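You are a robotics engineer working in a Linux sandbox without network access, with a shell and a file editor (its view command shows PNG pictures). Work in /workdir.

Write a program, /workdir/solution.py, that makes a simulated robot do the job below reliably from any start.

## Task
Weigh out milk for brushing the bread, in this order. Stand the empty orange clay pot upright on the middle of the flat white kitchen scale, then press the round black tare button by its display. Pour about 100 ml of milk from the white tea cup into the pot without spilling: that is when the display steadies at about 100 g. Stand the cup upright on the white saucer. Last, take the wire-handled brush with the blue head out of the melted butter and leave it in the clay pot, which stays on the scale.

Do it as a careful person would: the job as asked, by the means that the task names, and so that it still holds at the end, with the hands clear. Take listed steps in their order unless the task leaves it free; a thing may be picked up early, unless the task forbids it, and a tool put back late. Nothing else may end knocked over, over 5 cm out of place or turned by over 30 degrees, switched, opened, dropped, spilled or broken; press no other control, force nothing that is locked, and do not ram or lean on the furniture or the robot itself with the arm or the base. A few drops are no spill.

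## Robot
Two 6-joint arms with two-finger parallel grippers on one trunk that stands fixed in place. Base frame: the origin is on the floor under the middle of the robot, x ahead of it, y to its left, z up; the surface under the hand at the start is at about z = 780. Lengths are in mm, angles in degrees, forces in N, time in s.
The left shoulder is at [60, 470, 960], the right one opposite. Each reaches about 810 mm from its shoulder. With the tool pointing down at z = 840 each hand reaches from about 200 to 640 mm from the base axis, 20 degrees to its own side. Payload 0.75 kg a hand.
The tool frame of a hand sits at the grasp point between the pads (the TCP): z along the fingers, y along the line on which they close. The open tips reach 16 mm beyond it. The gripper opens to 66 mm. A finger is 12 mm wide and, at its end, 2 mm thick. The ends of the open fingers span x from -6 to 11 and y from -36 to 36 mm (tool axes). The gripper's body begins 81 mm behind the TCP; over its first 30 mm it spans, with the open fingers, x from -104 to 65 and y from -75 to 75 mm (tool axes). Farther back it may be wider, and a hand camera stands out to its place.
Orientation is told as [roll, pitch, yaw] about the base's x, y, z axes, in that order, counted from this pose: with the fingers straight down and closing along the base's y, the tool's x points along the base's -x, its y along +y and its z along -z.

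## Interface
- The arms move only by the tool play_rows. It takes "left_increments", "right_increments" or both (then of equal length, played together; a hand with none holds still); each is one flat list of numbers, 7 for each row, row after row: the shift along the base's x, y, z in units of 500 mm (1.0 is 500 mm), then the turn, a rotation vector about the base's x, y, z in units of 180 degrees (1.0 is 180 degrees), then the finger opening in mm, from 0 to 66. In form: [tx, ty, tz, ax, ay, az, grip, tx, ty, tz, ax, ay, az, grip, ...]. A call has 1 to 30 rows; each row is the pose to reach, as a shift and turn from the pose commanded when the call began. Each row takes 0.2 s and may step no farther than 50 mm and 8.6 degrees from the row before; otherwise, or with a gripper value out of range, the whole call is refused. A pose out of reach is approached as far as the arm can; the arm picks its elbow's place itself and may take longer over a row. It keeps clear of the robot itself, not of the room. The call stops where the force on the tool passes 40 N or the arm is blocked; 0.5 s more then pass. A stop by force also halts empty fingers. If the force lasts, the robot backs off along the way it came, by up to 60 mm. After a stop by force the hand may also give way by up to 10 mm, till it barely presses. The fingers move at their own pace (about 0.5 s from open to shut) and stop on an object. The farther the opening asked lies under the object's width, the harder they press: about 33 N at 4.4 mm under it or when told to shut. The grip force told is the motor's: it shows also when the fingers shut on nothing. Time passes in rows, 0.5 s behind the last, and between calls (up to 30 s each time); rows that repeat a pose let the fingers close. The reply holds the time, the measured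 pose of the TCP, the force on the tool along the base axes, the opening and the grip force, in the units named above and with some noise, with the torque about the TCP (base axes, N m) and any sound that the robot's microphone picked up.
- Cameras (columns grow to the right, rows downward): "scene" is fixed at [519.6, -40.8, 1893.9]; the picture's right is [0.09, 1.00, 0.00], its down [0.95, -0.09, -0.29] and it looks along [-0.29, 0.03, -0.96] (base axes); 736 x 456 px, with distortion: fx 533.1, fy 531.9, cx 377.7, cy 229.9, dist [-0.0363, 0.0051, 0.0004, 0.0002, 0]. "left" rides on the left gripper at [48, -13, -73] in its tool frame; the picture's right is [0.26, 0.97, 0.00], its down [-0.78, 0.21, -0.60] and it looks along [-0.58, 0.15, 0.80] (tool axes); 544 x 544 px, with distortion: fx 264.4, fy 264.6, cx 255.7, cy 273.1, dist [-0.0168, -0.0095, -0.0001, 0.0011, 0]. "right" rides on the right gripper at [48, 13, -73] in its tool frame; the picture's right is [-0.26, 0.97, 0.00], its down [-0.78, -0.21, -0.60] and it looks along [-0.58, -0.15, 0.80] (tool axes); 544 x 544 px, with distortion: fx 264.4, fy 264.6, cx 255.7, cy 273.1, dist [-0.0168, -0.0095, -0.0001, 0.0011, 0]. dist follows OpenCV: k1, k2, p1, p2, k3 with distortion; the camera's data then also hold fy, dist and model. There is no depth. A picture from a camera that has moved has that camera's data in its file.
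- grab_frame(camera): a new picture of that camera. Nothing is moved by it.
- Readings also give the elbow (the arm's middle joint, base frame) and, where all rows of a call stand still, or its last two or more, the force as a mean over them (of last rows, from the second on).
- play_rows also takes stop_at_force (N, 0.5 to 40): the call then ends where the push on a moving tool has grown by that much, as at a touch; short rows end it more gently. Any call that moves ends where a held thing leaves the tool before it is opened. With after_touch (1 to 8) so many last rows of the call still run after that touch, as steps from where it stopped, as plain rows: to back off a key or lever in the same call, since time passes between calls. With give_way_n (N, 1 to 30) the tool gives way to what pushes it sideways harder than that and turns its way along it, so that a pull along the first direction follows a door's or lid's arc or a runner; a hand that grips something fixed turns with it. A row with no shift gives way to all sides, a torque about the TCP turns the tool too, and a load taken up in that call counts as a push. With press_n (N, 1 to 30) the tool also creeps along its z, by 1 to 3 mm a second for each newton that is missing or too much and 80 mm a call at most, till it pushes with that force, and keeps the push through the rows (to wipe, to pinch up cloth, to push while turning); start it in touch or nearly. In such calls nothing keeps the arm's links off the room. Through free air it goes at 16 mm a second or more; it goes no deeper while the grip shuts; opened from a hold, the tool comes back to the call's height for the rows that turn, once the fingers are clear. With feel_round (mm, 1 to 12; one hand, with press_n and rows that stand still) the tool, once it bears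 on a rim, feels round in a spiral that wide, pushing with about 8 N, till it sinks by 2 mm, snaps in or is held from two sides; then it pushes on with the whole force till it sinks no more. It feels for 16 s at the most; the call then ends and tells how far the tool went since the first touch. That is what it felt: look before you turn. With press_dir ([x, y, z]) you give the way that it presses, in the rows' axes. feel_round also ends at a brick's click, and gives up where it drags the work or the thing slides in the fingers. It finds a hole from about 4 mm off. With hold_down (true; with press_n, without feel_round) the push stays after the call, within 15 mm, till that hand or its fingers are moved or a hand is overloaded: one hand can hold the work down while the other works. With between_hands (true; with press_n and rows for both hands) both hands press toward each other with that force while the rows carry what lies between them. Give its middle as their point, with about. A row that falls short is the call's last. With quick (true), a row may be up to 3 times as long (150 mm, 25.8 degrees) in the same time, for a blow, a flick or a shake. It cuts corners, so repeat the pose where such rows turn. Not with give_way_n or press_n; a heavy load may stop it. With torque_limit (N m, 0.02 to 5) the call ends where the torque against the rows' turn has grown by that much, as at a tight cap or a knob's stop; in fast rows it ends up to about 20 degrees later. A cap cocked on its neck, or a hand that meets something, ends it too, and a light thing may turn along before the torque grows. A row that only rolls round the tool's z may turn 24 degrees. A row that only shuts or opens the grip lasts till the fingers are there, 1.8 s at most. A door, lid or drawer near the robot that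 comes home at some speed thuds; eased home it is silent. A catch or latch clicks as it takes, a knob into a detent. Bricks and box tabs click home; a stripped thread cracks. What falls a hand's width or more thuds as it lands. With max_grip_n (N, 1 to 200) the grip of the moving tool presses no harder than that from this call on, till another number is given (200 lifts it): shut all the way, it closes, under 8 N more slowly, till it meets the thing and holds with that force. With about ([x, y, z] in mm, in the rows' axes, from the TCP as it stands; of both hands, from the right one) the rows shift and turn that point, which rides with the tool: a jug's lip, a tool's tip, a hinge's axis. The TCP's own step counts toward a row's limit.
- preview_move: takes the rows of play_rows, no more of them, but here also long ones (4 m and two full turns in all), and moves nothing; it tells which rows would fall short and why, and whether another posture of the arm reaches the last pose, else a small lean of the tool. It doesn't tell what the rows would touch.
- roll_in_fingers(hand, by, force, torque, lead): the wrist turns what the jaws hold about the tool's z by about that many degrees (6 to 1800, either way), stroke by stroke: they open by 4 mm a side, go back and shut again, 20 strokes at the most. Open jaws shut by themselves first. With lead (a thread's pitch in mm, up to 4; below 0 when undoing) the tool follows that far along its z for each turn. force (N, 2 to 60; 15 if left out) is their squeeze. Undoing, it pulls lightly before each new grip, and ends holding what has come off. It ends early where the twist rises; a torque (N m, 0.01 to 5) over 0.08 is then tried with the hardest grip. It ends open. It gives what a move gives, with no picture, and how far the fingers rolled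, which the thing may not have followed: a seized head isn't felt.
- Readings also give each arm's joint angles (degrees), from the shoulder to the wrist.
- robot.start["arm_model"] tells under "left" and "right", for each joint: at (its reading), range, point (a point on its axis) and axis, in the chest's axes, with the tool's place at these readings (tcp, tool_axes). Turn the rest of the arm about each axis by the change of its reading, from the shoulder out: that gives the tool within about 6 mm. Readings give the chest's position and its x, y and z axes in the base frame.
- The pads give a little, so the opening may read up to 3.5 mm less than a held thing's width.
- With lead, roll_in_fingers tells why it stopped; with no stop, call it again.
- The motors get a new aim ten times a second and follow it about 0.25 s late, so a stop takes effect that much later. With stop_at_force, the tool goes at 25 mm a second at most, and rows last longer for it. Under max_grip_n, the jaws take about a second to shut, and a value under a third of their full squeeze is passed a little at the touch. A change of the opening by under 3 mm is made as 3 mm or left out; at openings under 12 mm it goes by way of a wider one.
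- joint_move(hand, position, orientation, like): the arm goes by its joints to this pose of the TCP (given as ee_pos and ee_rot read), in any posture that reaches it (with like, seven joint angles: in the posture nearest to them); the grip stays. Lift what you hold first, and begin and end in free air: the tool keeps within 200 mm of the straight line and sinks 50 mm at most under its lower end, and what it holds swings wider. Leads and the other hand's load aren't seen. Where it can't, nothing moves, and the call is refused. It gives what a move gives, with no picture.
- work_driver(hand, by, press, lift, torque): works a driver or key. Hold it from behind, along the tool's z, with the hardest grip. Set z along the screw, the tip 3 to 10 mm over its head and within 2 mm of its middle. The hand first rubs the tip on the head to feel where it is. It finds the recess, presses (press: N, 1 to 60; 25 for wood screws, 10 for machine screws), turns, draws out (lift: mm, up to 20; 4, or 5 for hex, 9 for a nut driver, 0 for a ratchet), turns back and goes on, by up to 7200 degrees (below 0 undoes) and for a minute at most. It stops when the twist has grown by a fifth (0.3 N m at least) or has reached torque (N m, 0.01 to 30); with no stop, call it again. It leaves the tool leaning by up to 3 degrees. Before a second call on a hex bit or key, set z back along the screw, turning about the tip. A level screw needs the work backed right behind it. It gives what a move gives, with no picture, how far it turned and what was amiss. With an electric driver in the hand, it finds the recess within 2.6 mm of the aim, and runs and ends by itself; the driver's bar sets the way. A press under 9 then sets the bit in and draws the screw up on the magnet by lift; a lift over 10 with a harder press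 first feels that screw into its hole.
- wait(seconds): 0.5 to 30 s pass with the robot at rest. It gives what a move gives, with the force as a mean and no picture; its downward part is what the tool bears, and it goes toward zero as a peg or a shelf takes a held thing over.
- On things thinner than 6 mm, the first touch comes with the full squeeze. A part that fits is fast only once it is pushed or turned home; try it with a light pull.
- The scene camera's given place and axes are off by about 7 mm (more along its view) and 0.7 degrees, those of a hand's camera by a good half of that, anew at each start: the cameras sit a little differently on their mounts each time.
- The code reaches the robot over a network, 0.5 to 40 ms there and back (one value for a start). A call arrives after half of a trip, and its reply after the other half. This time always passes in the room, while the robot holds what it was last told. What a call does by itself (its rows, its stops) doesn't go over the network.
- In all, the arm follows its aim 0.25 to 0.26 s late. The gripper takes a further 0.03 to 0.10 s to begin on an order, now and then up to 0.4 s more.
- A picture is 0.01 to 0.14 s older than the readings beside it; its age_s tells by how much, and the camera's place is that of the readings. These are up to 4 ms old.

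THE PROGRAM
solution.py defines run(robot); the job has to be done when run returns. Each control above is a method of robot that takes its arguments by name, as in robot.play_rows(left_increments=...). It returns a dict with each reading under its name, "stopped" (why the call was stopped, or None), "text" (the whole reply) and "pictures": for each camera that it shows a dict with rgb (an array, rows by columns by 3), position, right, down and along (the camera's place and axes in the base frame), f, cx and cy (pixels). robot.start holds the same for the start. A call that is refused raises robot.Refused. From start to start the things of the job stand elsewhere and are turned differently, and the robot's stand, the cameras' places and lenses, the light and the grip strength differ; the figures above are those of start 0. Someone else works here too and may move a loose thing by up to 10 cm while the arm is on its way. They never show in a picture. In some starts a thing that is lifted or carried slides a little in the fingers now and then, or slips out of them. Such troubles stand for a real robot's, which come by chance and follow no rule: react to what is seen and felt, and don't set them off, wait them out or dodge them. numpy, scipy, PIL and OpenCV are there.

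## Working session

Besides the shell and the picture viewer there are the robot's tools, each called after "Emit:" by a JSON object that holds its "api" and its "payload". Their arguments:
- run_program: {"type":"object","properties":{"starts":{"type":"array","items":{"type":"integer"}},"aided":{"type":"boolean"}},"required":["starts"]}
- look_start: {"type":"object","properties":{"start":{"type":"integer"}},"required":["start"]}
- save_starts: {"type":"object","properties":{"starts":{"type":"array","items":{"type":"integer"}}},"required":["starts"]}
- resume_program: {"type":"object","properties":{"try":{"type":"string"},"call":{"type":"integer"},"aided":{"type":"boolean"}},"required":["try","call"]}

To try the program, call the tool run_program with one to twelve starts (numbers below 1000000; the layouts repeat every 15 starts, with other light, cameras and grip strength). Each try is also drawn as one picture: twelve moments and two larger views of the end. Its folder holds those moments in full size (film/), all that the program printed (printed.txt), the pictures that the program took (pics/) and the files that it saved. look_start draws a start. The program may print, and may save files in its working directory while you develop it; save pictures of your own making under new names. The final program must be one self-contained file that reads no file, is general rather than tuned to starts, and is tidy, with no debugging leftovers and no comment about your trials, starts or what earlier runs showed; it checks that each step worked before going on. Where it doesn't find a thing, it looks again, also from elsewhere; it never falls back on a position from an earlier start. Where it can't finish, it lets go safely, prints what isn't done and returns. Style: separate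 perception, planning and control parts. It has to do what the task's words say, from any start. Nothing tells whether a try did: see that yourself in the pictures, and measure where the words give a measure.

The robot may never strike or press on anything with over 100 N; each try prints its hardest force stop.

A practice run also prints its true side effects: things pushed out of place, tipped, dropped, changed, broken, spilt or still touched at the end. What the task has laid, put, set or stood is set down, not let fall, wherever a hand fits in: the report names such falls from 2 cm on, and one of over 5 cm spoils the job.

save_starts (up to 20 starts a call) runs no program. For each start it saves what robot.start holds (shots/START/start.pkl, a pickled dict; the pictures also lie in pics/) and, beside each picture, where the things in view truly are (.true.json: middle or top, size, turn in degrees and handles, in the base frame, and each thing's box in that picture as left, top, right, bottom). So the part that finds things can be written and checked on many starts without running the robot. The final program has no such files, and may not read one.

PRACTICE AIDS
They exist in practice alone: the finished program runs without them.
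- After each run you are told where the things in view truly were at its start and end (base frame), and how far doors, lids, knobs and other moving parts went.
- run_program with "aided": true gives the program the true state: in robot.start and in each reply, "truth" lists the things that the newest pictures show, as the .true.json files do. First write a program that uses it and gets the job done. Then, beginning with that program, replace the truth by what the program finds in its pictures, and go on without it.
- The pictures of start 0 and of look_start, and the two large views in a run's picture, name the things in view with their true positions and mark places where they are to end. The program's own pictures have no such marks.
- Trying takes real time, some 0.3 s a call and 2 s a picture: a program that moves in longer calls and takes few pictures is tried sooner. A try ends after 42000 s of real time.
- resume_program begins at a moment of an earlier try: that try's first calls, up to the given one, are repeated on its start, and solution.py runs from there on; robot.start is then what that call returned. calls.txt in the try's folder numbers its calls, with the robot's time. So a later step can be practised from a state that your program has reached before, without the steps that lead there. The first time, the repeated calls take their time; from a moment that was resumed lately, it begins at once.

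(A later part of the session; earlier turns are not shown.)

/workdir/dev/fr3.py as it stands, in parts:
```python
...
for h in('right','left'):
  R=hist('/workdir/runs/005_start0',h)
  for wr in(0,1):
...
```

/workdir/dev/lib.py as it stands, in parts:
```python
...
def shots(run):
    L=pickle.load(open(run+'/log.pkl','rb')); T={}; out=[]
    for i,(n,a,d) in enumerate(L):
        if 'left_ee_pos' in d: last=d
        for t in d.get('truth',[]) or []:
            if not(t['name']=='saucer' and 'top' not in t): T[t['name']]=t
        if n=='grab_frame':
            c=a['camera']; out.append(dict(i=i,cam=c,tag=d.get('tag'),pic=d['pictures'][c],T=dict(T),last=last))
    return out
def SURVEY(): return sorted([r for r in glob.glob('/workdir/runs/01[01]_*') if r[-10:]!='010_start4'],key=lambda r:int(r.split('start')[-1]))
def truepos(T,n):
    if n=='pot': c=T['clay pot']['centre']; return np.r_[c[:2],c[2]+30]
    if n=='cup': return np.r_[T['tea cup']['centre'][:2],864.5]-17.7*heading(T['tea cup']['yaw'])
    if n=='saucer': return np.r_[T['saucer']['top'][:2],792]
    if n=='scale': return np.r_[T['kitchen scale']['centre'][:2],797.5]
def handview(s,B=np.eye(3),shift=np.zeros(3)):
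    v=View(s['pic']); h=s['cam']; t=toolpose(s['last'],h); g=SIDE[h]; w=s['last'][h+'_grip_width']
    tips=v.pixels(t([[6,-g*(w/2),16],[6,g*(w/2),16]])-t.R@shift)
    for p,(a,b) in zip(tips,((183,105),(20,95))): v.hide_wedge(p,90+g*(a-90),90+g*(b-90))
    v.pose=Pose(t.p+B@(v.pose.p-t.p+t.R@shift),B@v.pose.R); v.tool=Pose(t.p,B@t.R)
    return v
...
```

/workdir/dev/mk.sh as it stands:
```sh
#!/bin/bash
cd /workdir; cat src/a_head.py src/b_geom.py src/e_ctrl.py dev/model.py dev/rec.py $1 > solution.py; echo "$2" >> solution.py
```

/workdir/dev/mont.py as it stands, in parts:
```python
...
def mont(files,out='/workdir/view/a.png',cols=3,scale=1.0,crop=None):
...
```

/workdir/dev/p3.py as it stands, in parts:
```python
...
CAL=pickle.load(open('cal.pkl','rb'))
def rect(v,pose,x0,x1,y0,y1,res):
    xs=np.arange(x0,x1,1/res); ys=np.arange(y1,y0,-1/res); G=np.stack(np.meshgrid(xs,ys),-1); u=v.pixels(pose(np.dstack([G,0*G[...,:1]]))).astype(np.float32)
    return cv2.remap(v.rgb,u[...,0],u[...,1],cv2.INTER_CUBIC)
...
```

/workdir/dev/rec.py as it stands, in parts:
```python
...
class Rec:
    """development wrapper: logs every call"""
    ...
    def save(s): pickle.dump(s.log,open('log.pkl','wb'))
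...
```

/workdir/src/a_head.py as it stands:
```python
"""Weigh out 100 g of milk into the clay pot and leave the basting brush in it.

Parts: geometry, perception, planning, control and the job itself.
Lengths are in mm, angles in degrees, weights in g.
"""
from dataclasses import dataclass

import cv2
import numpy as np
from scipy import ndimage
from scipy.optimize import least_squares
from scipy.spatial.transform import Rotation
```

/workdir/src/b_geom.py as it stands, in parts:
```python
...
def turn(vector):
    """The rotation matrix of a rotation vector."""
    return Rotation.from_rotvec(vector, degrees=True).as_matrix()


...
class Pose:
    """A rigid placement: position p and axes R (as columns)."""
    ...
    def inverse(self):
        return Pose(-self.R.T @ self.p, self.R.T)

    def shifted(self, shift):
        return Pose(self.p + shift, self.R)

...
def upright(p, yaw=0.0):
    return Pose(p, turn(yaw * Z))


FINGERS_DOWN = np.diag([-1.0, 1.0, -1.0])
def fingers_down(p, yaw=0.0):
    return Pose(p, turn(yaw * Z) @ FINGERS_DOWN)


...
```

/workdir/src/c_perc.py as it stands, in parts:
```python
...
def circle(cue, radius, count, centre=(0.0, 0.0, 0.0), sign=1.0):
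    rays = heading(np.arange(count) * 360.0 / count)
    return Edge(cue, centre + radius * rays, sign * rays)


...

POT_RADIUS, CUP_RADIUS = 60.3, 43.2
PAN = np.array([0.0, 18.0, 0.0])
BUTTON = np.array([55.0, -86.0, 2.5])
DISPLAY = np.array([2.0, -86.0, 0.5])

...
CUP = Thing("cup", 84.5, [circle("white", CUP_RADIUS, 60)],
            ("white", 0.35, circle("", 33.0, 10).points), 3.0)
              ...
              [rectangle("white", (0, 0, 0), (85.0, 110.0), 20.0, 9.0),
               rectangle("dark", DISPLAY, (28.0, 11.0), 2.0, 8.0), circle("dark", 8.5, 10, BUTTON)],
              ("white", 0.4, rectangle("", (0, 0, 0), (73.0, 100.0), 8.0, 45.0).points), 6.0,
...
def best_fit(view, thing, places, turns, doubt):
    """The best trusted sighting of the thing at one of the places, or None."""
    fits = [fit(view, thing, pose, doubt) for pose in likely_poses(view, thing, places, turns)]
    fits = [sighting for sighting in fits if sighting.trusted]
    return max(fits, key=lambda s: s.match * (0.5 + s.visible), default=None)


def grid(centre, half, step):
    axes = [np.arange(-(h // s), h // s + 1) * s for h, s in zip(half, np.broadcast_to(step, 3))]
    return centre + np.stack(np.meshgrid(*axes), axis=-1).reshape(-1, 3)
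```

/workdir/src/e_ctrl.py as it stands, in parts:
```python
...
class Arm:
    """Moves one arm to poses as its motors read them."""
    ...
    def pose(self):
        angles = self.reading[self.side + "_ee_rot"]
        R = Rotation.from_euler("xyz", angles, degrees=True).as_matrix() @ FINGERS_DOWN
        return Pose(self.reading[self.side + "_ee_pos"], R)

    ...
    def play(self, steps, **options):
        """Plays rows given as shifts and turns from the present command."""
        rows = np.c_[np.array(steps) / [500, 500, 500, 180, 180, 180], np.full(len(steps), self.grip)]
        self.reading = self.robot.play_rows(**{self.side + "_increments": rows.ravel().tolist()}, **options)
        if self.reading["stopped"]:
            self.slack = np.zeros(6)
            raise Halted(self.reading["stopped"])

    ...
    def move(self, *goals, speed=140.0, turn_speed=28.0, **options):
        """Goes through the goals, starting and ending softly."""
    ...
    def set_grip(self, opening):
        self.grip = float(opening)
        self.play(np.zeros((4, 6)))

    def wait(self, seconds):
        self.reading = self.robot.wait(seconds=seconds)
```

```bash
cd /workdir; for f in p3 p4 p5 d1 t2 mont; do echo "#### $f"; cat dev/$f.py; done
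```

```text
#### p3
from lib import *
CAL=pickle.load(open('cal.pkl','rb'))
def rect(v,pose,x0,x1,y0,y1,res):
    xs=np.arange(x0,x1,1/res); ys=np.arange(y1,y0,-1/res); G=np.stack(np.meshgrid(xs,ys),-1); u=v.pixels(pose(np.dstack([G,0*G[...,:1]]))).astype(np.float32)
    return cv2.remap(v.rgb,u[...,0],u[...,1],cv2.INTER_CUBIC)
if __name__=='__main__':
  acc={}
  for run in SURVEY():
    for s in shots(run):
        h=s['cam']; tag=s['tag']
        if tag in('scale','watch','button','cup'):
            B,off=CAL[run,h]; v=handview(s,B); tp=truepos(s['T'],'scale')
            r=best_fit(v,SCALE,grid(tp+off,(24,24,12),(4,4,6)),[np.eye(3)],(20,20,15,3,3,3))
            if r: acc.setdefault(h+tag,[]).append(rect(v,r.pose,-100,100,-125,125,2))
  ims=[]
  for k,a in acc.items():
    im=(np.clip(np.median(a,0),0,1)*255).astype(np.uint8)[...,::-1].copy()
    for e in SCALE.edges:
        for p in e.points: cv2.circle(im,(int((p[0]+100)*2),int((125-p[1])*2)),1,(0,0,255),-1)
    cv2.putText(im,k,(5,20),0,.7,(0,255,255),2); ims.append(im)
  mont(ims,cols=5)
#### p4
from p3 import *
from scipy.optimize import least_squares
def mk(g):
    return Thing("scale",17.5,[rectangle("white",(0,0,0),(85.,g[9]),20.,9.),rectangle("dark",g[:3],g[3:5],2.,8.),circle("dark",g[8],10,g[5:8])],SCALE.colour,6.)
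g=np.array([0.,-86,.5,29.9,11.5,55,-86,3,8.8,110.1]); D=[]
for run in SURVEY()[::2]:
    for s in shots(run):
        h=s['cam']; tag=s['tag']
        if tag in('scale','watch','button','cup'):
            B,off=CAL[run,h]; v=handview(s,B); tp=truepos(s['T'],'scale')
            r=best_fit(v,mk(g),grid(tp+off,(24,24,12),(4,4,6)),[np.eye(3)],(20,20,15,3,3,3))
            if r: D.append([v,r.pose,tag,h])
for it in range(3):
    th=mk(g); H=np.zeros((10,10)); b=np.zeros(10); st={}
    for d in D:
        v=d[0]; r=fit(v,th,d[1],(20,20,15,5,5,5)); d[1]=P=r.pose; st.setdefault(d[3]+d[2],[]).append(np.r_[turn_of(P.R),r.match*10])
        hits,ac,seen,found=(np.concatenate(p) for p in zip(*[trace(v,e,P,2.) for e in th.edges]))
        def f(x): return ((v.pixels(P.nudged(x[:6])(np.vstack([e.points for e in mk(g+x[6:]).edges])))-hits)*ac).sum(1)
        try: r0=f(np.zeros(16)); J=np.array([f(1e-4*e)-r0 for e in np.eye(16)]).T/1e-4
        except ValueError: raise
        w=found/(.25+r0**2); A=(J.T*w)@J+np.diag([.01]*6+[0]*10); c=(J.T*w)@r0; K=A[6:,:6]@np.linalg.inv(A[:6,:6]); H+=A[6:,6:]-K@A[:6,6:]; b+=c[6:]-K@c[:6]
    g=g-np.linalg.solve(H+np.eye(10),b); print(np.array2string(g,formatter={'float':lambda v:'%.2f'%v}),{k:np.mean(a,0) for k,a in st.items()})
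#### p5
from p3 import *
ims=[];fi=[]
for run in SURVEY():
    S=shots(run)
    for s in S:
        if s['tag'] in('brush','brushhover') and len(ims)<8:
            B,off=CAL[run,'left']; v=handview(s,B); b=s['T']['basting brush']
            P=upright(np.array(b['centre'])+off,b['yaw'])@Pose(R=turn(-b['tilt']*Y))
            im=(np.clip(rect(v,P,-85,85,-35,35,4),0,1)*255).astype(np.uint8)[...,::-1].copy()
            for x in range(-80,81,10):
                for y in(-30,-20,0,20,30): cv2.circle(im,(int((x+85)*4),int((35-y)*4)),2 if x%50==0 else 1,(0,0,255),-1)
            ims.append(im)
    for h in('left','right'):
        m=np.mean([s['pic']['rgb'] for s in S if s['cam']==h],0)[150:290,110:400,::-1]; fi.append(np.clip(m*2,0,255).astype(np.uint8))
mont(ims,cols=2); mont(fi[:24],'../view/b.png',cols=6)
#### d1
from cal0 import *
import PIL
from PIL import Image,ImageFont,ImageDraw
print(PIL.__version__)
def quad(rgb):
    f=cv2.GaussianBlur(rgb.astype(np.float32),(0,0),.8)
    g=(f[...,1]-f[...,0])/(f[...,1]+20); 
    m=((g>.085)&(f[...,1]>f[...,2])&(f[...,1]>110)).astype(np.uint8); m[160:]=0; m[:,:130]=0; m[:,220:]=0
    m=cv2.morphologyEx(m,cv2.MORPH_CLOSE,np.ones((5,5))); n,l,st,_=cv2.connectedComponentsWithStats(m); k=1+st[1:,4].argmax()
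    h=cv2.convexHull(np.argwhere(l==k)[:,::-1].astype(np.float32)); return cv2.approxPolyN(h,4).reshape(4,2)
L,P=load('005_start0')
P=[p for p in P if p[1]=='left' and p[0]>=82]
q=np.median([sorted(quad(p[2]['rgb']).tolist(),key=lambda v:v[1]) for p in P[:12]],axis=0); print(q)
top,a,b,bot=q
src=np.float32([top,a,bot,b]) 
ims=[]
for k,c,p,l in P[17:]:
    H=cv2.getPerspectiveTransform(src,np.float32([[10,110],[10,10],[250,10],[250,110]]))
    ims.append(cv2.warpPerspective(p['rgb'][:,:,::-1],H,(260,120),flags=cv2.INTER_CUBIC))
f=ImageFont.load_default(80)
for t,s in(('0 g',0),('24 g',0),('19 g',1),('73 g',2),('56 g',3)):
    im=Image.new('RGB',(260,120),(180,200,180)); ImageDraw.Draw(im).text((130,60),t,font=f,fill=0,anchor='mm',stroke_width=s); ims.append(np.array(im))
mont(ims,cols=7)
#### t2
from lag2 import *
from scipy.optimize import minimize
S=pickle.load(open('../shots/0/start.pkl','rb'))
KL,KR=[Linkage(S['arm_model'][h],np.array(S['chest position'])) for h in('left','right')]
def balls(K,pose,w):
    B=[]
    for s in(-1,1): B+=[(2,s*(w/2+2),5,13),(0,s*(w/2+6),-25,20),(0,s*(w/2+10),-55,28)]
    B+=[(0,y,-95,36) for y in(-48,-16,16,48)]+[(50,0,-85,28),(-82,0,-108,34),(-45,0,-120,30),(0,0,-135,45),(0,0,-170,48)]
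    B=np.array(B,float); q=K.joints(pose); e=K.elbow(q); wr=K.wrist(pose)
    return np.r_[np.c_[pose(B[:,:3]),B[:,3]],[np.r_[wr+(e-wr)*f,58 if f<.4 else 42] for f in np.linspace(0,1,7)]]
def gap(A,B): return (np.linalg.norm(A[:,None,:3]-B[None,:,:3],axis=2)-A[:,None,3]-B[None,:,3]).min()
def pour(pan,psi,th,pin,back=12):
    lipz=861+12+min(85*np.cos(np.radians(th)),(55-back)/np.tan(np.radians(max(th,1))))
    C=upright(np.r_[pan[:2],lipz]-back*heading(psi),psi)@Pose(R=turn(th*Y))@Pose([-43,0,0])
    return C,C@upright([0,0,0],pin-90)@Pose([0,41,-8],np.diag([1.,-1,-1]))
CAM=Pose([48,-13,-73],Rotation.from_matrix(np.array([[.26,.97,0],[-.78,.21,-.6],[-.58,.15,.8]]).T).as_matrix())
def segdist(a,b,B):
    d=b-a; t=np.clip((B[:,:3]-a)@d/(d@d),0,1); return (np.linalg.norm(a+t[:,None]*d-B[:,:3],axis=1)-B[:,3]).min()
if __name__=='__main__':
 for sc in[(360,0),(360,50),(410,0),(410,-50),(360,-50)]:
  pan=np.array([sc[0],sc[1]+18,798.]); disp=np.array([sc[0]+2,sc[1]-86,798.])
  for psi,pin in[(262,90),(275,90),(262,135)]:
    RB=[];mg=[]
    for th in(25,35,45,55,65,75):
        C,T=pour(pan,psi,th,pin); RB+=[balls(KR,T,4),np.c_[C([[0,0,-20],[0,0,-55],[-60,0,-40]]),[48,50,30]]]; mg.append(KR.margin(T))
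    RB=np.concatenate(RB); PB=np.array([np.r_[pan+[0,0,50]+40*heading(a),24] for a in range(0,360,30)])
    def ev(v):
        T=fingers_down(v[:3]).nudged(np.r_[0,0,0,v[3:]]); B=balls(KL,T,66); c=T@CAM; d=c.inverse()(disp); u=264*d[:2]/d[2]+[256,273]
        los=unit(c.p-disp); dist=np.linalg.norm(d)
        res=264/dist*np.sqrt(np.sqrt(1-los[0]**2)*np.sqrt(1-los[1]**2))
        con=np.array([gap(B,RB)-35,gap(B,PB)-25,(B[:,2]-B[:,3]).min()-860,KL.margin(T)-15,min(segdist(c.p,disp+[s,8,0],np.r_[RB,PB]) for s in(-28,28))-8,u[1]-60,(170-u[1]),u[0]-90,440-u[0]])
        return res,con,c,u,T
    best=None; rs=np.random.RandomState(0)
    for t in range(3):
        v=np.r_[disp+[-100,60,120],rs.randn(3)*15+[-30,-20,0]]
        r=minimize(lambda v:-ev(v)[0]*50+np.maximum(-ev(v)[1],0).sum(),v,method='Powell',options=dict(maxfev=700))
        if best is None or r.fun<best.fun: best=r
    res,con,c,u,T=ev(best.x)
    print(sc,psi,pin,'R margin',np.round(mg),'res %.2f'%res,'cam',c.p-disp,'u',u,'z',T.R[:,2].round(2),'x',T.R[:,0].round(2),'con',con[:5].round(),flush=True)
#### mont
import sys,cv2,numpy as np,glob,os
def mont(files,out='/workdir/view/a.png',cols=3,scale=1.0,crop=None):
    ims=[]
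    for f in files:
        i=cv2.imread(f) if isinstance(f,str) else f
        if crop: i=i[crop[1]:crop[3],crop[0]:crop[2]]
        if scale!=1: i=cv2.resize(i,None,fx=scale,fy=scale,interpolation=cv2.INTER_AREA if scale<1 else cv2.INTER_CUBIC)
        i=i.copy()
        if isinstance(f,str): cv2.putText(i,os.path.basename(f)[:-4],(5,18),0,.6,(0,0,255),2)
        ims.append(i)
    H=max(i.shape[0] for i in ims);W=max(i.shape[1] for i in ims)
    rows=(len(ims)+cols-1)//cols
    o=np.zeros((H*rows,W*cols,3),np.uint8)
    for k,i in enumerate(ims): o[k//cols*H:k//cols*H+i.shape[0],k%cols*W:k%cols*W+i.shape[1]]=i
    cv2.imwrite(out,o)
if __name__=='__main__':
    d=sys.argv[1]; out=sys.argv[2]; cols=int(sys.argv[3]); sc=float(sys.argv[4])
    fs=[]
    for a in sys.argv[5:]: fs+=sorted(glob.glob(f'{d}/pics/{a}*.png'))
    mont(fs,'/workdir/view/'+out+'.png',cols,sc)
```

View /workdir/start0/pics/000_scene.png

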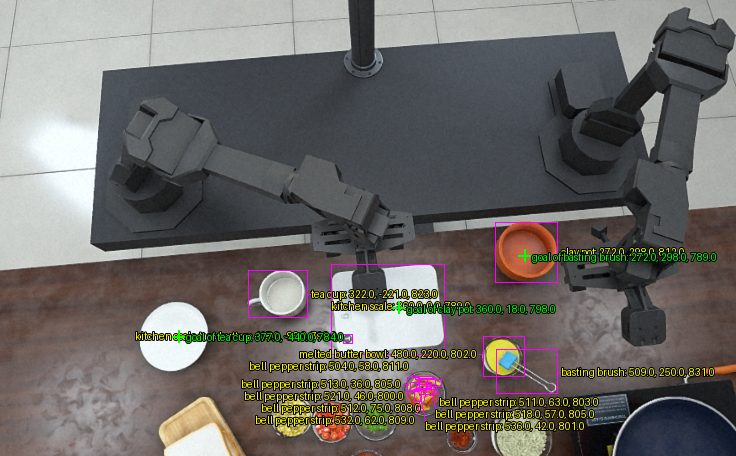

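```bash
cd /workdir/dev; cat p1.py; echo ------; cat p2.py; cat > v1.py <<'E'
from lib import *
S=shots('/workdir/runs/011_start7')
ims=[]
for s in S:
    if s['cam']!='scene':
        im=s['pic']['rgb'][...,::-1].copy(); cv2.putText(im,s['cam']+' '+s['tag'],(5,530),0,.9,(0,255,255),2); ims.append(im)
mont(ims,cols=4,scale=.75)
E
python v1.py
```

```text
from lib import *
E={}
for s in range(20):
    d=pickle.load(open(f'../shots/{s}/start.pkl','rb'))
for run in SURVEY():
    S=shots(run); s=S[0]; v=View(s['pic']); line=run[-7:]
    for th in(SCALE,POT,CUP,SAUCER):
        t=time.time(); P=grid(np.array([400,0,780+th.height]),(220,640,0),th.grain)
        r=best_fit(v,th,P,[turn(y*Z) for y in th.yaws],(30,30,5,.3,.3,10))
        line+=' | %s '%th.name+('None' if r is None else '%s y%.1f m%.2f'%(r.pose.p-truepos(s['T'],th.name),r.pose.yaw,r.match))+' %.1fs'%(time.time()-t)
    print(line,flush=True)
------
from lib import *
ims=[];CAL={}
for run in SURVEY():
    S=shots(run); line=run[-7:]; B={}
    for s in S:
        h=s['cam']; tag=s['tag']
        if tag=='scale':
            v=handview(s); t=time.time()
            r=best_fit(v,SCALE,grid(truepos(s['T'],'scale'),(60,60,24),(6,6,12)),[turn(y*Z) for y in(-6,-2,2,6)],(40,40,30,5,5,8))
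            B[h]=r.pose.R.T; v=handview(s,B[h]); p=v.tool.p+B[h]@(r.pose.p-v.tool.p)
            line+='\n  %s bias %s scale %s m%.2f'%(h[0],turn_of(B[h]),p-truepos(s['T'],'scale'),r.match); CAL[run,h]=(B[h],p-truepos(s['T'],'scale'))
            ims.append(draw(v,[(SCALE,upright(p))],run[-7:]))
        for th,tags in((POT,('pot','pothover')),(CUP,('cup','cuphover')),(SAUCER,('saucer',)),(SCALE,('watch','button'))):
            if tag in tags:
                v=handview(s,B[h]); tp=truepos(s['T'],th.name); t=time.time()
                if th is SCALE: r=best_fit(v,th,grid(tp+CAL[run,h][1],(24,24,12),(4,4,6)),[np.eye(3)],(20,20,15,2,2,2))
                else: r=best_fit(v,th,grid(tp+CAL[run,h][1]*Z,(130,130,10),(th.grain,th.grain,10)),[np.eye(3)],(30,30,12,.7,.7,.01))
                line+=' | %s '%tag+('None' if r is None else '%s m%.2f v%.1f'%(r.pose.p-tp,r.match,r.visible))+(' %s'%turn_of(r.pose.R) if th is SCALE and r else '')
                if r is None or r.match<.8: ims.append(draw(v,[(th,r.pose)] if r else [],run[-7:]+tag))
    print(line,flush=True)
pickle.dump(CAL,open('cal.pkl','wb'))
mont(ims[:24],cols=6,scale=.6)
```

View /workdir/view/a.png

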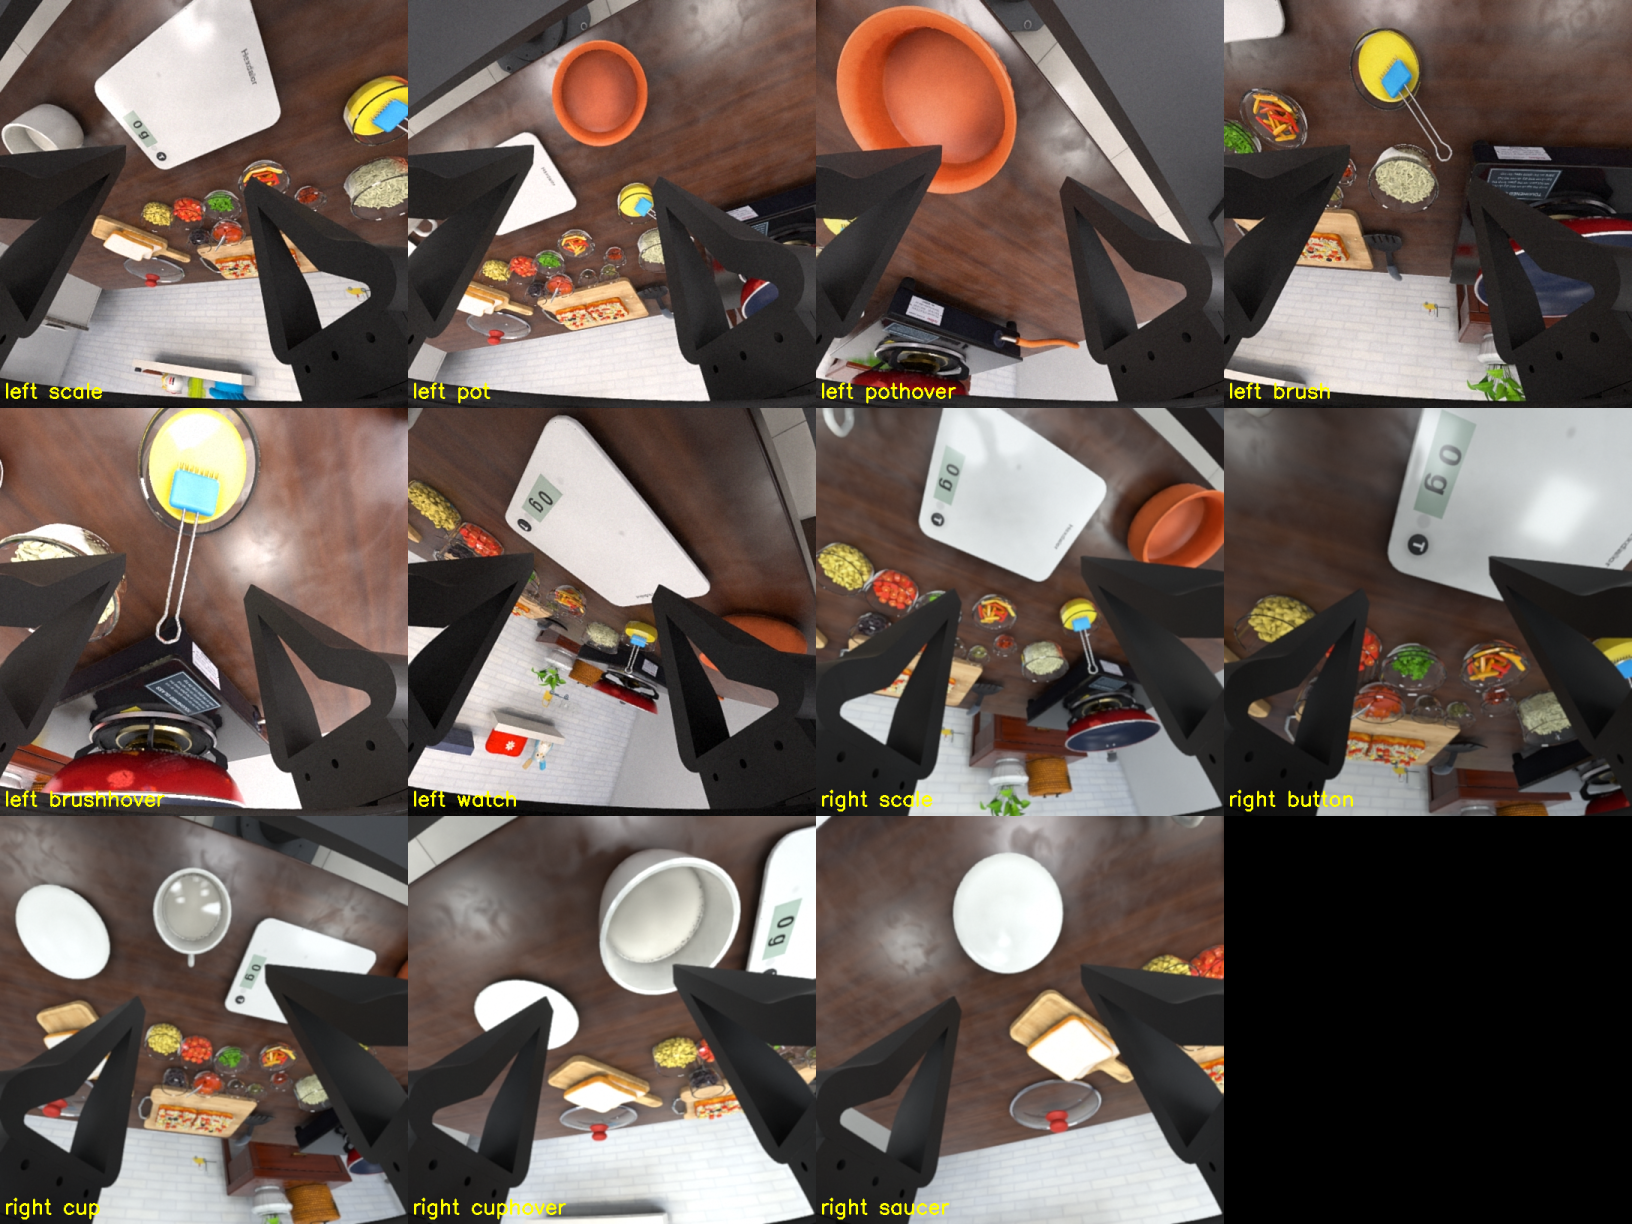

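```bash
cd /workdir/dev; find / \( -name "*.ttf" -o -name "*.otf" \) 2>/dev/null | head -5; cat > v1.py <<'E'
from lib import *
ims=[]
S=shots('/workdir/runs/005_start0')
for s in S:
    if (s['cam']=='right' and s['i']>30) or (s['cam']=='left' and 8<s['i']<36):
        im=s['pic']['rgb'][...,::-1].copy(); cv2.putText(im,s['cam']+' %d'%s['i'],(5,530),0,.9,(0,255,255),2); ims.append(im)
S=shots('/workdir/runs/009_start0')
for s in S:
    if s['cam']=='left' and s['i'] in range(12,32):
        im=s['pic']['rgb'][...,::-1].copy(); cv2.putText(im,s['cam']+' %d'%s['i'],(5,530),0,.9,(0,255,255),2); ims.append(im)
print(len(ims))
mont(ims,cols=6,scale=.55)
E
python v1.py
```

```text
29
```

View /workdir/view/a.png

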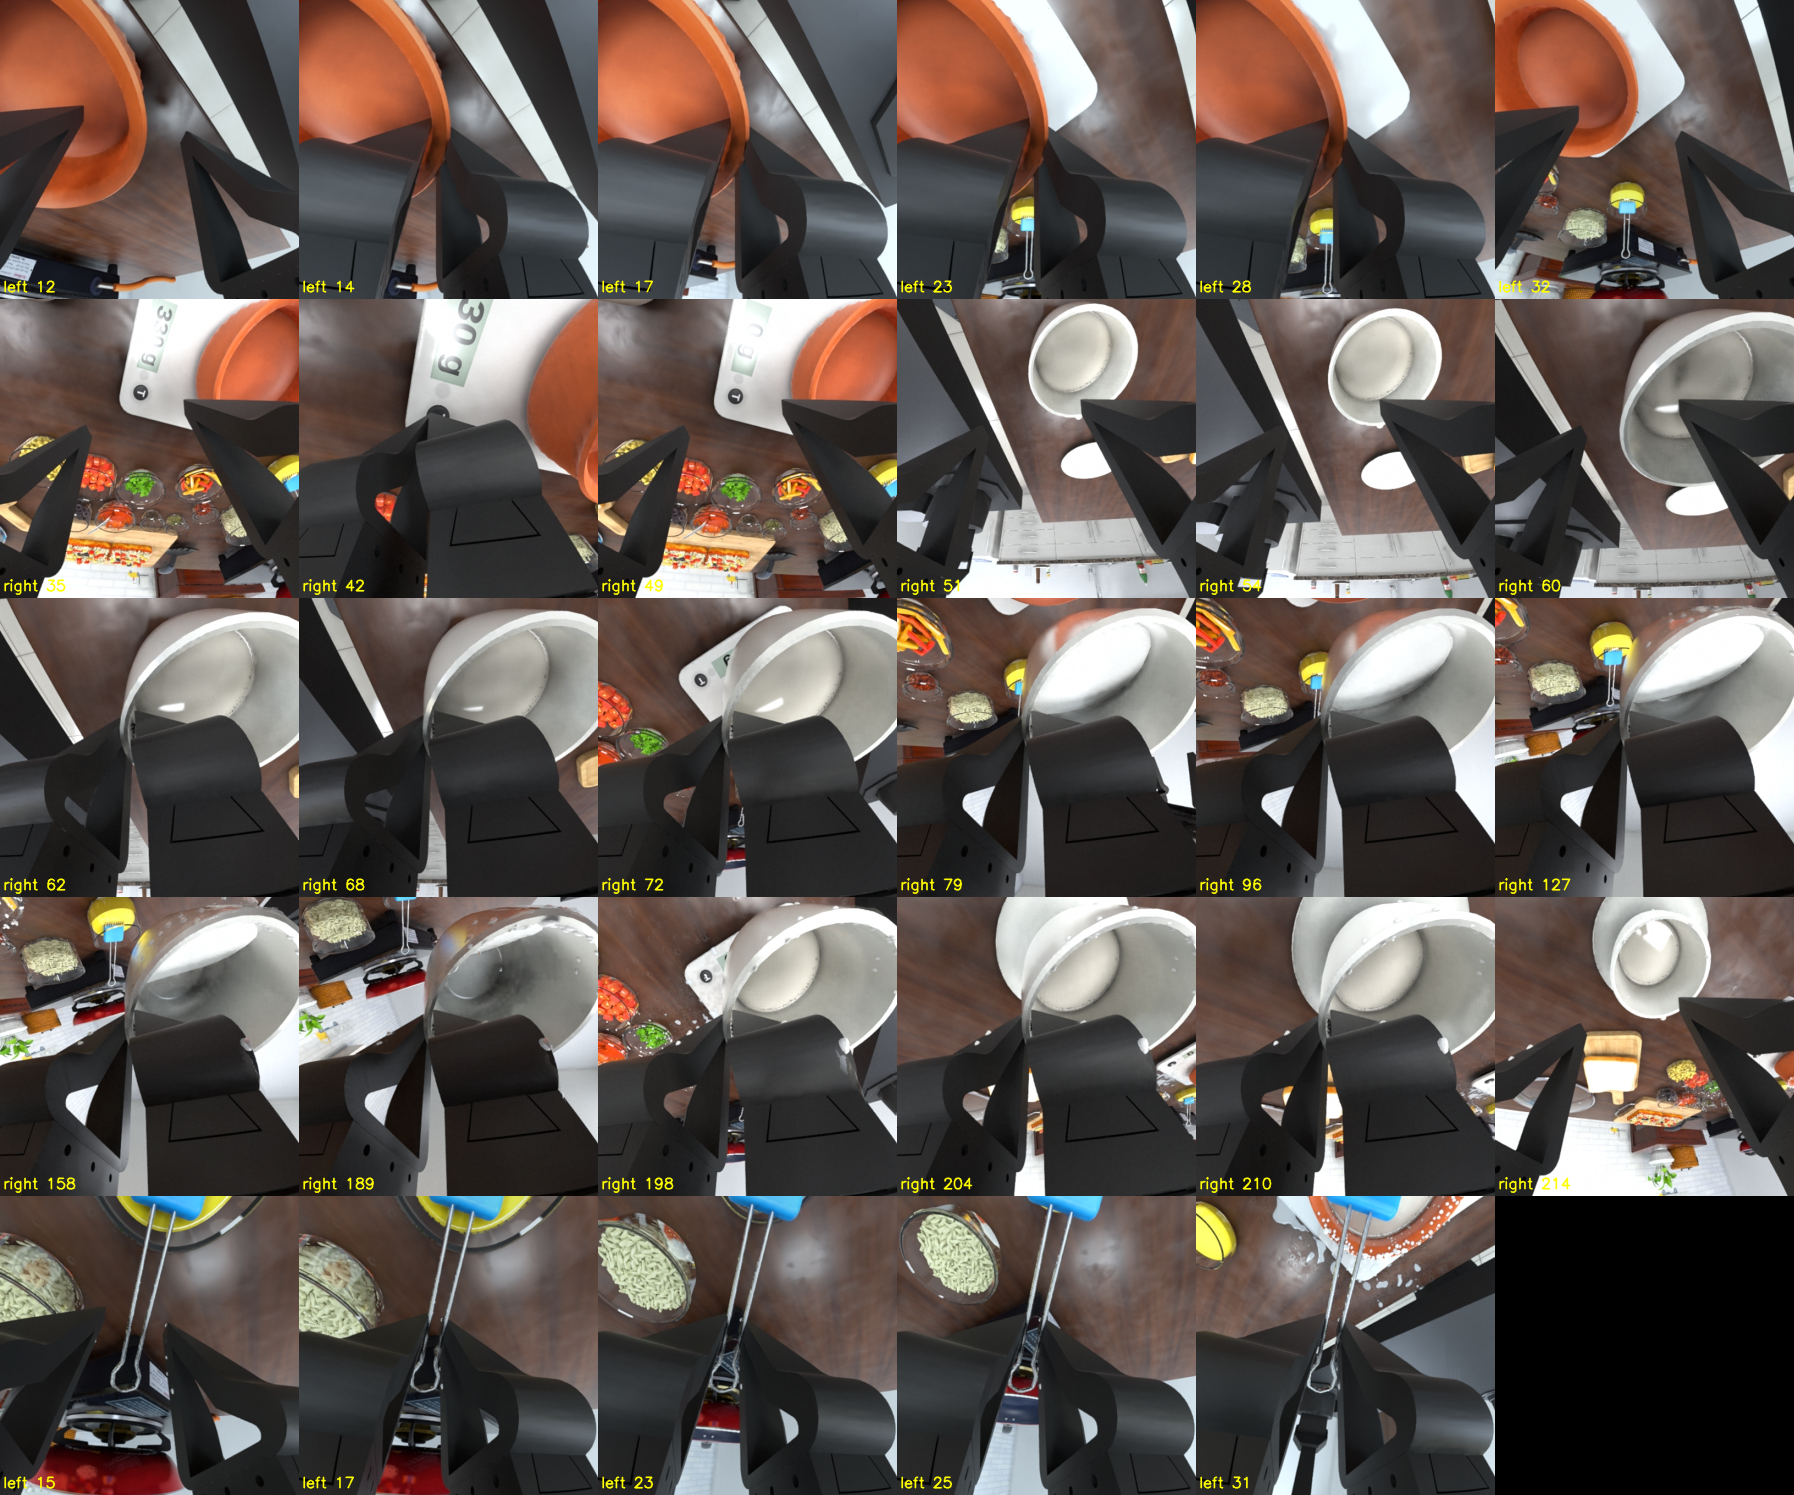

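```bash
cd /workdir; python - <<'E'
import re
s=open('src/c_perc.py').read()
s=s.replace('POT_RADIUS, CUP_RADIUS = 60.3, 43.2','POT_RADIUS, CUP_RADIUS = 60.3, 44.2')
s=s.replace('BUTTON = np.array([55.0, -86.0, 2.5])','BUTTON = np.array([54.8, -86.0, 2.7])').replace('DISPLAY = np.array([2.0, -86.0, 0.5])','DISPLAY = np.array([0.0, -86.0, 2.0])')
s=s.replace('(28.0, 11.0), 2.0, 8.0), circle("dark", 8.5','(29.9, 11.9), 2.0, 8.0), circle("dark", 9.0')
open('src/c_perc.py','w').write(s)
E
cd dev; cat > v2.py <<'E'
from p3 import *
ims=[]
for run in SURVEY():
    for s in shots(run):
        if s['tag']=='cup':
            B,off=CAL[run,'right']; v=handview(s,B); tp=truepos(s['T'],'cup')
            r=best_fit(v,CUP,grid(tp+off,(30,30,10),(3,3,10)),[np.eye(3)],(30,30,12,.7,.7,.01))
            P=upright(r.pose.p-15*Z,s['T']['tea cup']['yaw']); print(run[-7:],r.pose.p-tp,off,r.match,P.inverse()(v.pose.p))
            im=(np.clip(rect(v,P,-60,100,-60,60,2.2),0,1)*255).astype(np.uint8)[...,::-1].copy()
            for x in range(40,91,10):
                for y in(-10,10): cv2.circle(im,(int((x+60)*2.2),int((60-y)*2.2)),1,(0,0,255),-1)
            ims.append(im)
mont(ims,cols=5)
E
python v2.py
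cat > e7.py <<'E'
def run(robot):
    r=Rec(robot); L=Arm(r,'left'); R=Arm(r,'right'); T=r.truth
    def pic(c,tag): d=r.grab_frame(camera=c); d['tag']=tag
    try:
        sc=np.r_[T['kitchen scale']['centre'][:2],798]
        R.move(fingers_down([300,-330,1020],30))
        g=fingers_down(sc+[0,85,16],-20)
        L.move(g.shifted(60*Z)); L.set_grip(0); L.move(g.shifted(8*Z),speed=40)
        Rr=turn(-15*Z)@turn(-0*Y)@FINGERS_DOWN
        R.move(Pose(sc+[45,-120,60],Rr)); pic('right','d')
        rs=np.random.RandomState(1)
        for dz in [4,2,0,-1,-2,-3,-2,-1,-2,-3,-4,-3,-2,-4,-5,-3,-1,0,-2,-4,-5,-6,-4,-2,0,1,-1,-3]:
            L.move(g.shifted((dz+rs.rand())*Z),speed=30); L.wait(1); pic('right','d')
    finally: r.save()
E
./mk.sh dev/e7.py
```

```text
_start1 [ -0.6  -4.8   4.0] [  1.4  -6.0   2.1] 1.0 [  6.7 -28.9 251.6]
_start2 [ -1.7  -7.9  -1.3] [  5.9 -14.3  -3.1] 1.0 [ 31.0  14.3 258.1]
_start3 [  5.9  -5.3 -11.3] [  5.7   1.4 -13.4] 1.0 [ 36.1  11.6 271.6]
_start4 [ -7.3   2.8   0.7] [ -5.6   0.4   0.5] 1.0 [-24.1 -11.4 260.5]
_start5 [  3.1   0.5  -0.5] [  0.7  -0.8  -1.2] 0.9833333333333333 [-37.8 -10.9 255.2]
_start6 [ -3.3  -0.8   0.0] [ -4.8  -1.8  -2.1] 1.0 [-24.8 -17.2 264.3]
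_start7 [  2.4   1.5  -4.7] [ -0.4   2.1  -5.1] 1.0 [-38.2  -2.8 267.4]
_start8 [  1.1   1.6  -0.5] [  2.0   5.0   0.3] 1.0 [ 30.8   7.4 260.7]
_start9 [  3.5   1.8  -0.6] [  0.3   5.8  -1.2] 1.0 [-31.1 -15.6 262.1]
start10 [  3.0   0.9  -8.0] [  4.0   5.5  -9.3] 1.0 [  1.4 -33.7 267.3]
start11 [ -5.1   4.6   0.7] [ -9.0   0.6  -1.8] 1.0 [-31.3 -12.0 254.5]
start12 [  1.4  -3.3  -2.2] [  3.0  -3.7  -3.6] 1.0 [ 18.7 -31.1 265.9]
start13 [  2.7  -1.4   1.1] [  1.9  -2.3   1.5] 1.0 [ 11.8 -37.7 257.7]
start14 [ -1.4   2.2   3.2] [ -1.7   2.3   2.6] 1.0 [ -9.8  29.2 258.8]
```

Emit:
{"api": "run_program", "payload": {"starts": [0], "aided": true}}

```text
start 0: the program crashed; ended at 60 s after 49 calls; force stops 1, the hardest at 42 N; side effects: scale is still touched; picture: runs/012_start0/film.png
truly, at the start (base frame, mm): clay pot middle [272.0, 298.0, 812.0], turned -71.0 degrees; kitchen scale pan top [360.0, 18.0, 798.0], turned 0.0 degrees; kitchen scale tare button middle [415.0, -86.0, 799.0], slid to -0.0 (shut 0.0, open 2.0); tea cup middle [322.0, -221.0, 823.0], turned -83.0 degrees; saucer top [377.0, -440.0, 784.0], turned 20.0 degrees; basting brush middle [509.0, 250.0, 831.0], turned 44.0 degrees; kitchen scale middle [360.0, 0.0, 789.0], turned 0.0 degrees; melted butter bowl middle [480.0, 220.0, 802.0], turned -90.0 degrees; bell pepper strip middle [504.0, 58.0, 811.0], turned 83.0 degrees; bell pepper strip middle [513.0, 36.0, 805.0], turned -47.0 degrees; bell pepper strip middle [511.0, 63.0, 803.0], turned -111.0 degrees; bell pepper strip middle [512.0, 75.0, 808.0], turned 56.0 degrees; bell pepper strip middle [518.0, 57.0, 805.0], turned 66.0 degrees; bell pepper strip middle [521.0, 46.0, 800.0], turned 109.0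 degrees; bell pepper strip middle [532.0, 62.0, 809.0], turned -106.0 degrees; bell pepper strip middle [536.0, 42.0, 801.0], turned 20.0 degrees
truly, at the end (base frame, mm): clay pot middle [272.0, 298.0, 812.0], turned -71.0 degrees; kitchen scale pan top [360.0, 18.0, 798.0], turned 0.0 degrees; kitchen scale tare button middle [415.0, -86.0, 799.0], slid to -0.0 (shut 0.0, open 2.0); tea cup middle [322.0, -221.0, 823.0], turned -83.0 degrees; saucer top [377.0, -440.0, 784.0], turned 20.0 degrees; basting brush middle [509.0, 250.0, 831.0], turned 44.0 degrees; kitchen scale middle [360.0, 0.0, 789.0], turned 0.0 degrees; bell pepper strip middle [504.0, 58.0, 811.0], turned 83.0 degrees; bell pepper strip middle [512.0, 75.0, 808.0], turned 56.0 degrees; bell pepper strip middle [511.0, 63.0, 803.0], turned -111.0 degrees; bell pepper strip middle [518.0, 57.0, 805.0], turned 66.0 degrees; bell pepper strip middle [513.0, 36.0, 805.0], turned -47.0 degrees; bell pepper strip middle [521.0, 46.0, 800.0], turned 109.0 degrees; bell pepper strip middle [532.0, 62.0, 809.0], turned -106.0 degrees; bell pepper strip middle [534.0, 53.0, 795.0], turned 36.0 degrees; parsley sprig middle [555.0, -57.0, 796.0], turned -53.0 degrees
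truly, parts that move: kitchen scale tare button slides from 0 (shut) to 2 (open) mm: -0 at the start, -0 to -0 on the way, -0 at the end
STOPPED 49 stopped in row 5 (left hand): the force on the tool passed its limit at 42 N (the readings are from after the stop); the commanded pose is now the measured one
TEXT 49 stops so far: 1, the hardest at 42 N
TEXT 49 stopped in row 5 (left hand): the force on the tool passed its limit at 42 N (the readings are from after the stop); the commanded pose is now the measured one
Traceback (most recent call last):
  File "solution.py", line 290, in run
    L.move(g.shifted((dz+rs.rand())*Z),speed=30); L.wait(1); pic('right','d')
    ~~~~~~^^^^^^^^^^^^^^^^^^^^^^^^^^^^^^^^^^^^^^
  File "solution.py", line 237, in move
    self.follow([at((leg + s) / legs * times[-1]) for s in shares], **options)
    ~~~~~~~~~~~^^^^^^^^^^^^^^^^^^^^^^^^^^^^^^^^^^^^^^^^^^^^^^^^^^^^^^^^^^^^^^^
  File "solution.py", line 210, in follow
    self.play(steps, **options)
    ~~~~~~~~~^^^^^^^^^^^^^^^^^^
  File "solution.py", line 194, in play
    raise Halted(self.reading["stopped"])
<run_path>.Halted: stopped in row 5 (left hand): the force on the tool passed its limit at 42 N (the readings are from after the stop); the commanded pose is now the measured one
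```

View /workdir/view/a.png

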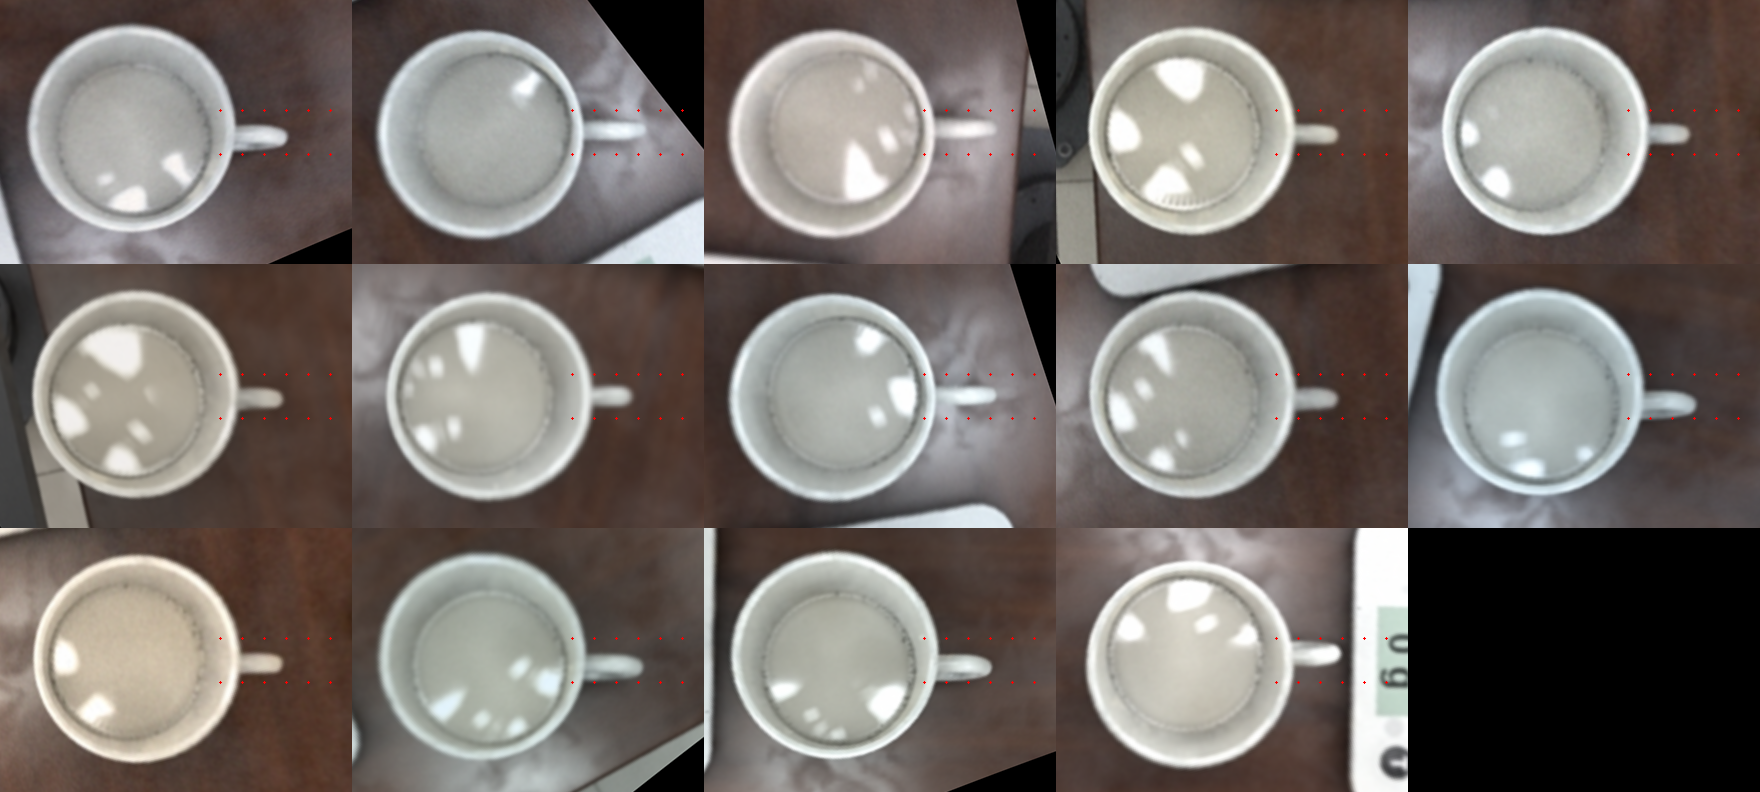

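```bash
cd /workdir/dev; cat > v1.py <<'E'
from lib import *
ims=[]
S=shots('/workdir/runs/012_start0')
for s in S:
    im=s['pic']['rgb'][...,::-1].copy(); cv2.putText(im,'%d'%s['i'],(5,300),0,.9,(0,255,255),2); ims.append(im[:320]); print(s['i'],s['last']['left_ee_pos'],s['last']['left_force'])
mont(ims,cols=5,scale=.55)
E
python v1.py
```

```text
6 [360.4, 87.6, 821.8] [-0.3, -0.6, 4.1]
9 [361.0, 85.6, 816.6] [0.6, -1.0, 4.8]
12 [358.7, 85.3, 816.9] [-5.9, 8.4, 2.4]
15 [359.6, 84.9, 814.7] [-6.8, 9.9, 3.5]
18 [360.4, 83.9, 814.5] [4.6, -5.1, 11.6]
21 [360.4, 84.0, 814.6] [2.4, -3.6, 10.9]
24 [360.4, 84.0, 814.6] [5.3, -8.0, 15.2]
27 [360.4, 83.9, 814.5] [-9.6, 9.8, 10.6]
30 [360.5, 84.0, 814.5] [3.5, -7.2, 15.6]
33 [360.4, 84.0, 814.5] [1.8, -4.3, 16.5]
36 [360.4, 84.0, 814.5] [5.0, -9.1, 19.9]
39 [360.6, 84.0, 814.5] [-2.1, 0.4, 22.9]
42 [360.6, 84.0, 814.4] [4.0, -7.2, 28.1]
45 [360.5, 83.9, 814.4] [-2.3, 2.0, 26.1]
48 [360.6, 83.9, 814.3] [5.1, -7.2, 32.0]
```

View /workdir/view/a.png

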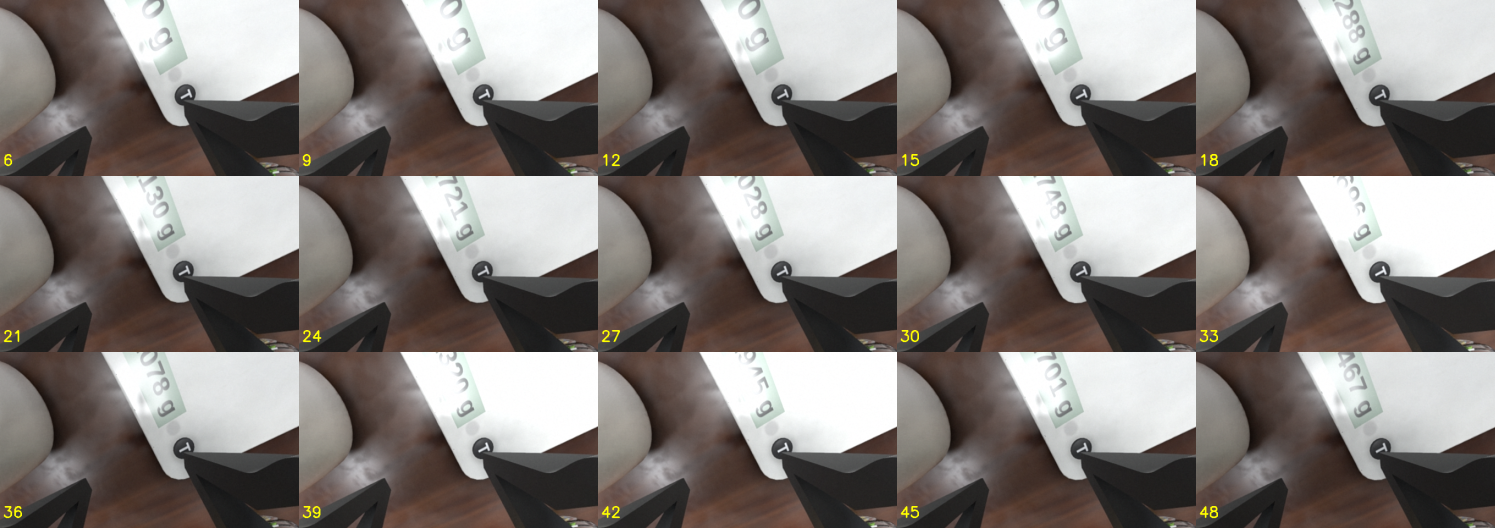

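```bash
cd /workdir/dev; cat > e7.py <<'E'
def run(robot):
    r=Rec(robot); L=Arm(r,'left'); R=Arm(r,'right'); T=r.truth
    def pic(c,tag): d=r.grab_frame(camera=c); d['tag']=tag
    try:
        sc=np.r_[T['kitchen scale']['centre'][:2],798]
        R.move(fingers_down([300,-330,1020],30))
        g=fingers_down(sc+[0,85,16],-20)
        L.move(g.shifted(60*Z)); L.set_grip(0); L.move(g.shifted(8*Z),speed=40); L.move(g.shifted(1*Z),speed=40)
        Rr=turn(5*Z)@turn(-15*Y)@FINGERS_DOWN
        R.move(Pose(sc+[-75,-90,125]-Rr@[48,13,-73],Rr)); pic('right','d')
        rs=np.random.RandomState(1)
        for k in range(34):
            dz=-.3 if k<12 else (.25 if (k-12)//5%2==0 else -.25)
            L.play([[0,0,dz,0,0,0]]); pic('right','d')
    finally: r.save()
E
./mk.sh dev/e7.py
```

```text
(no output)
```

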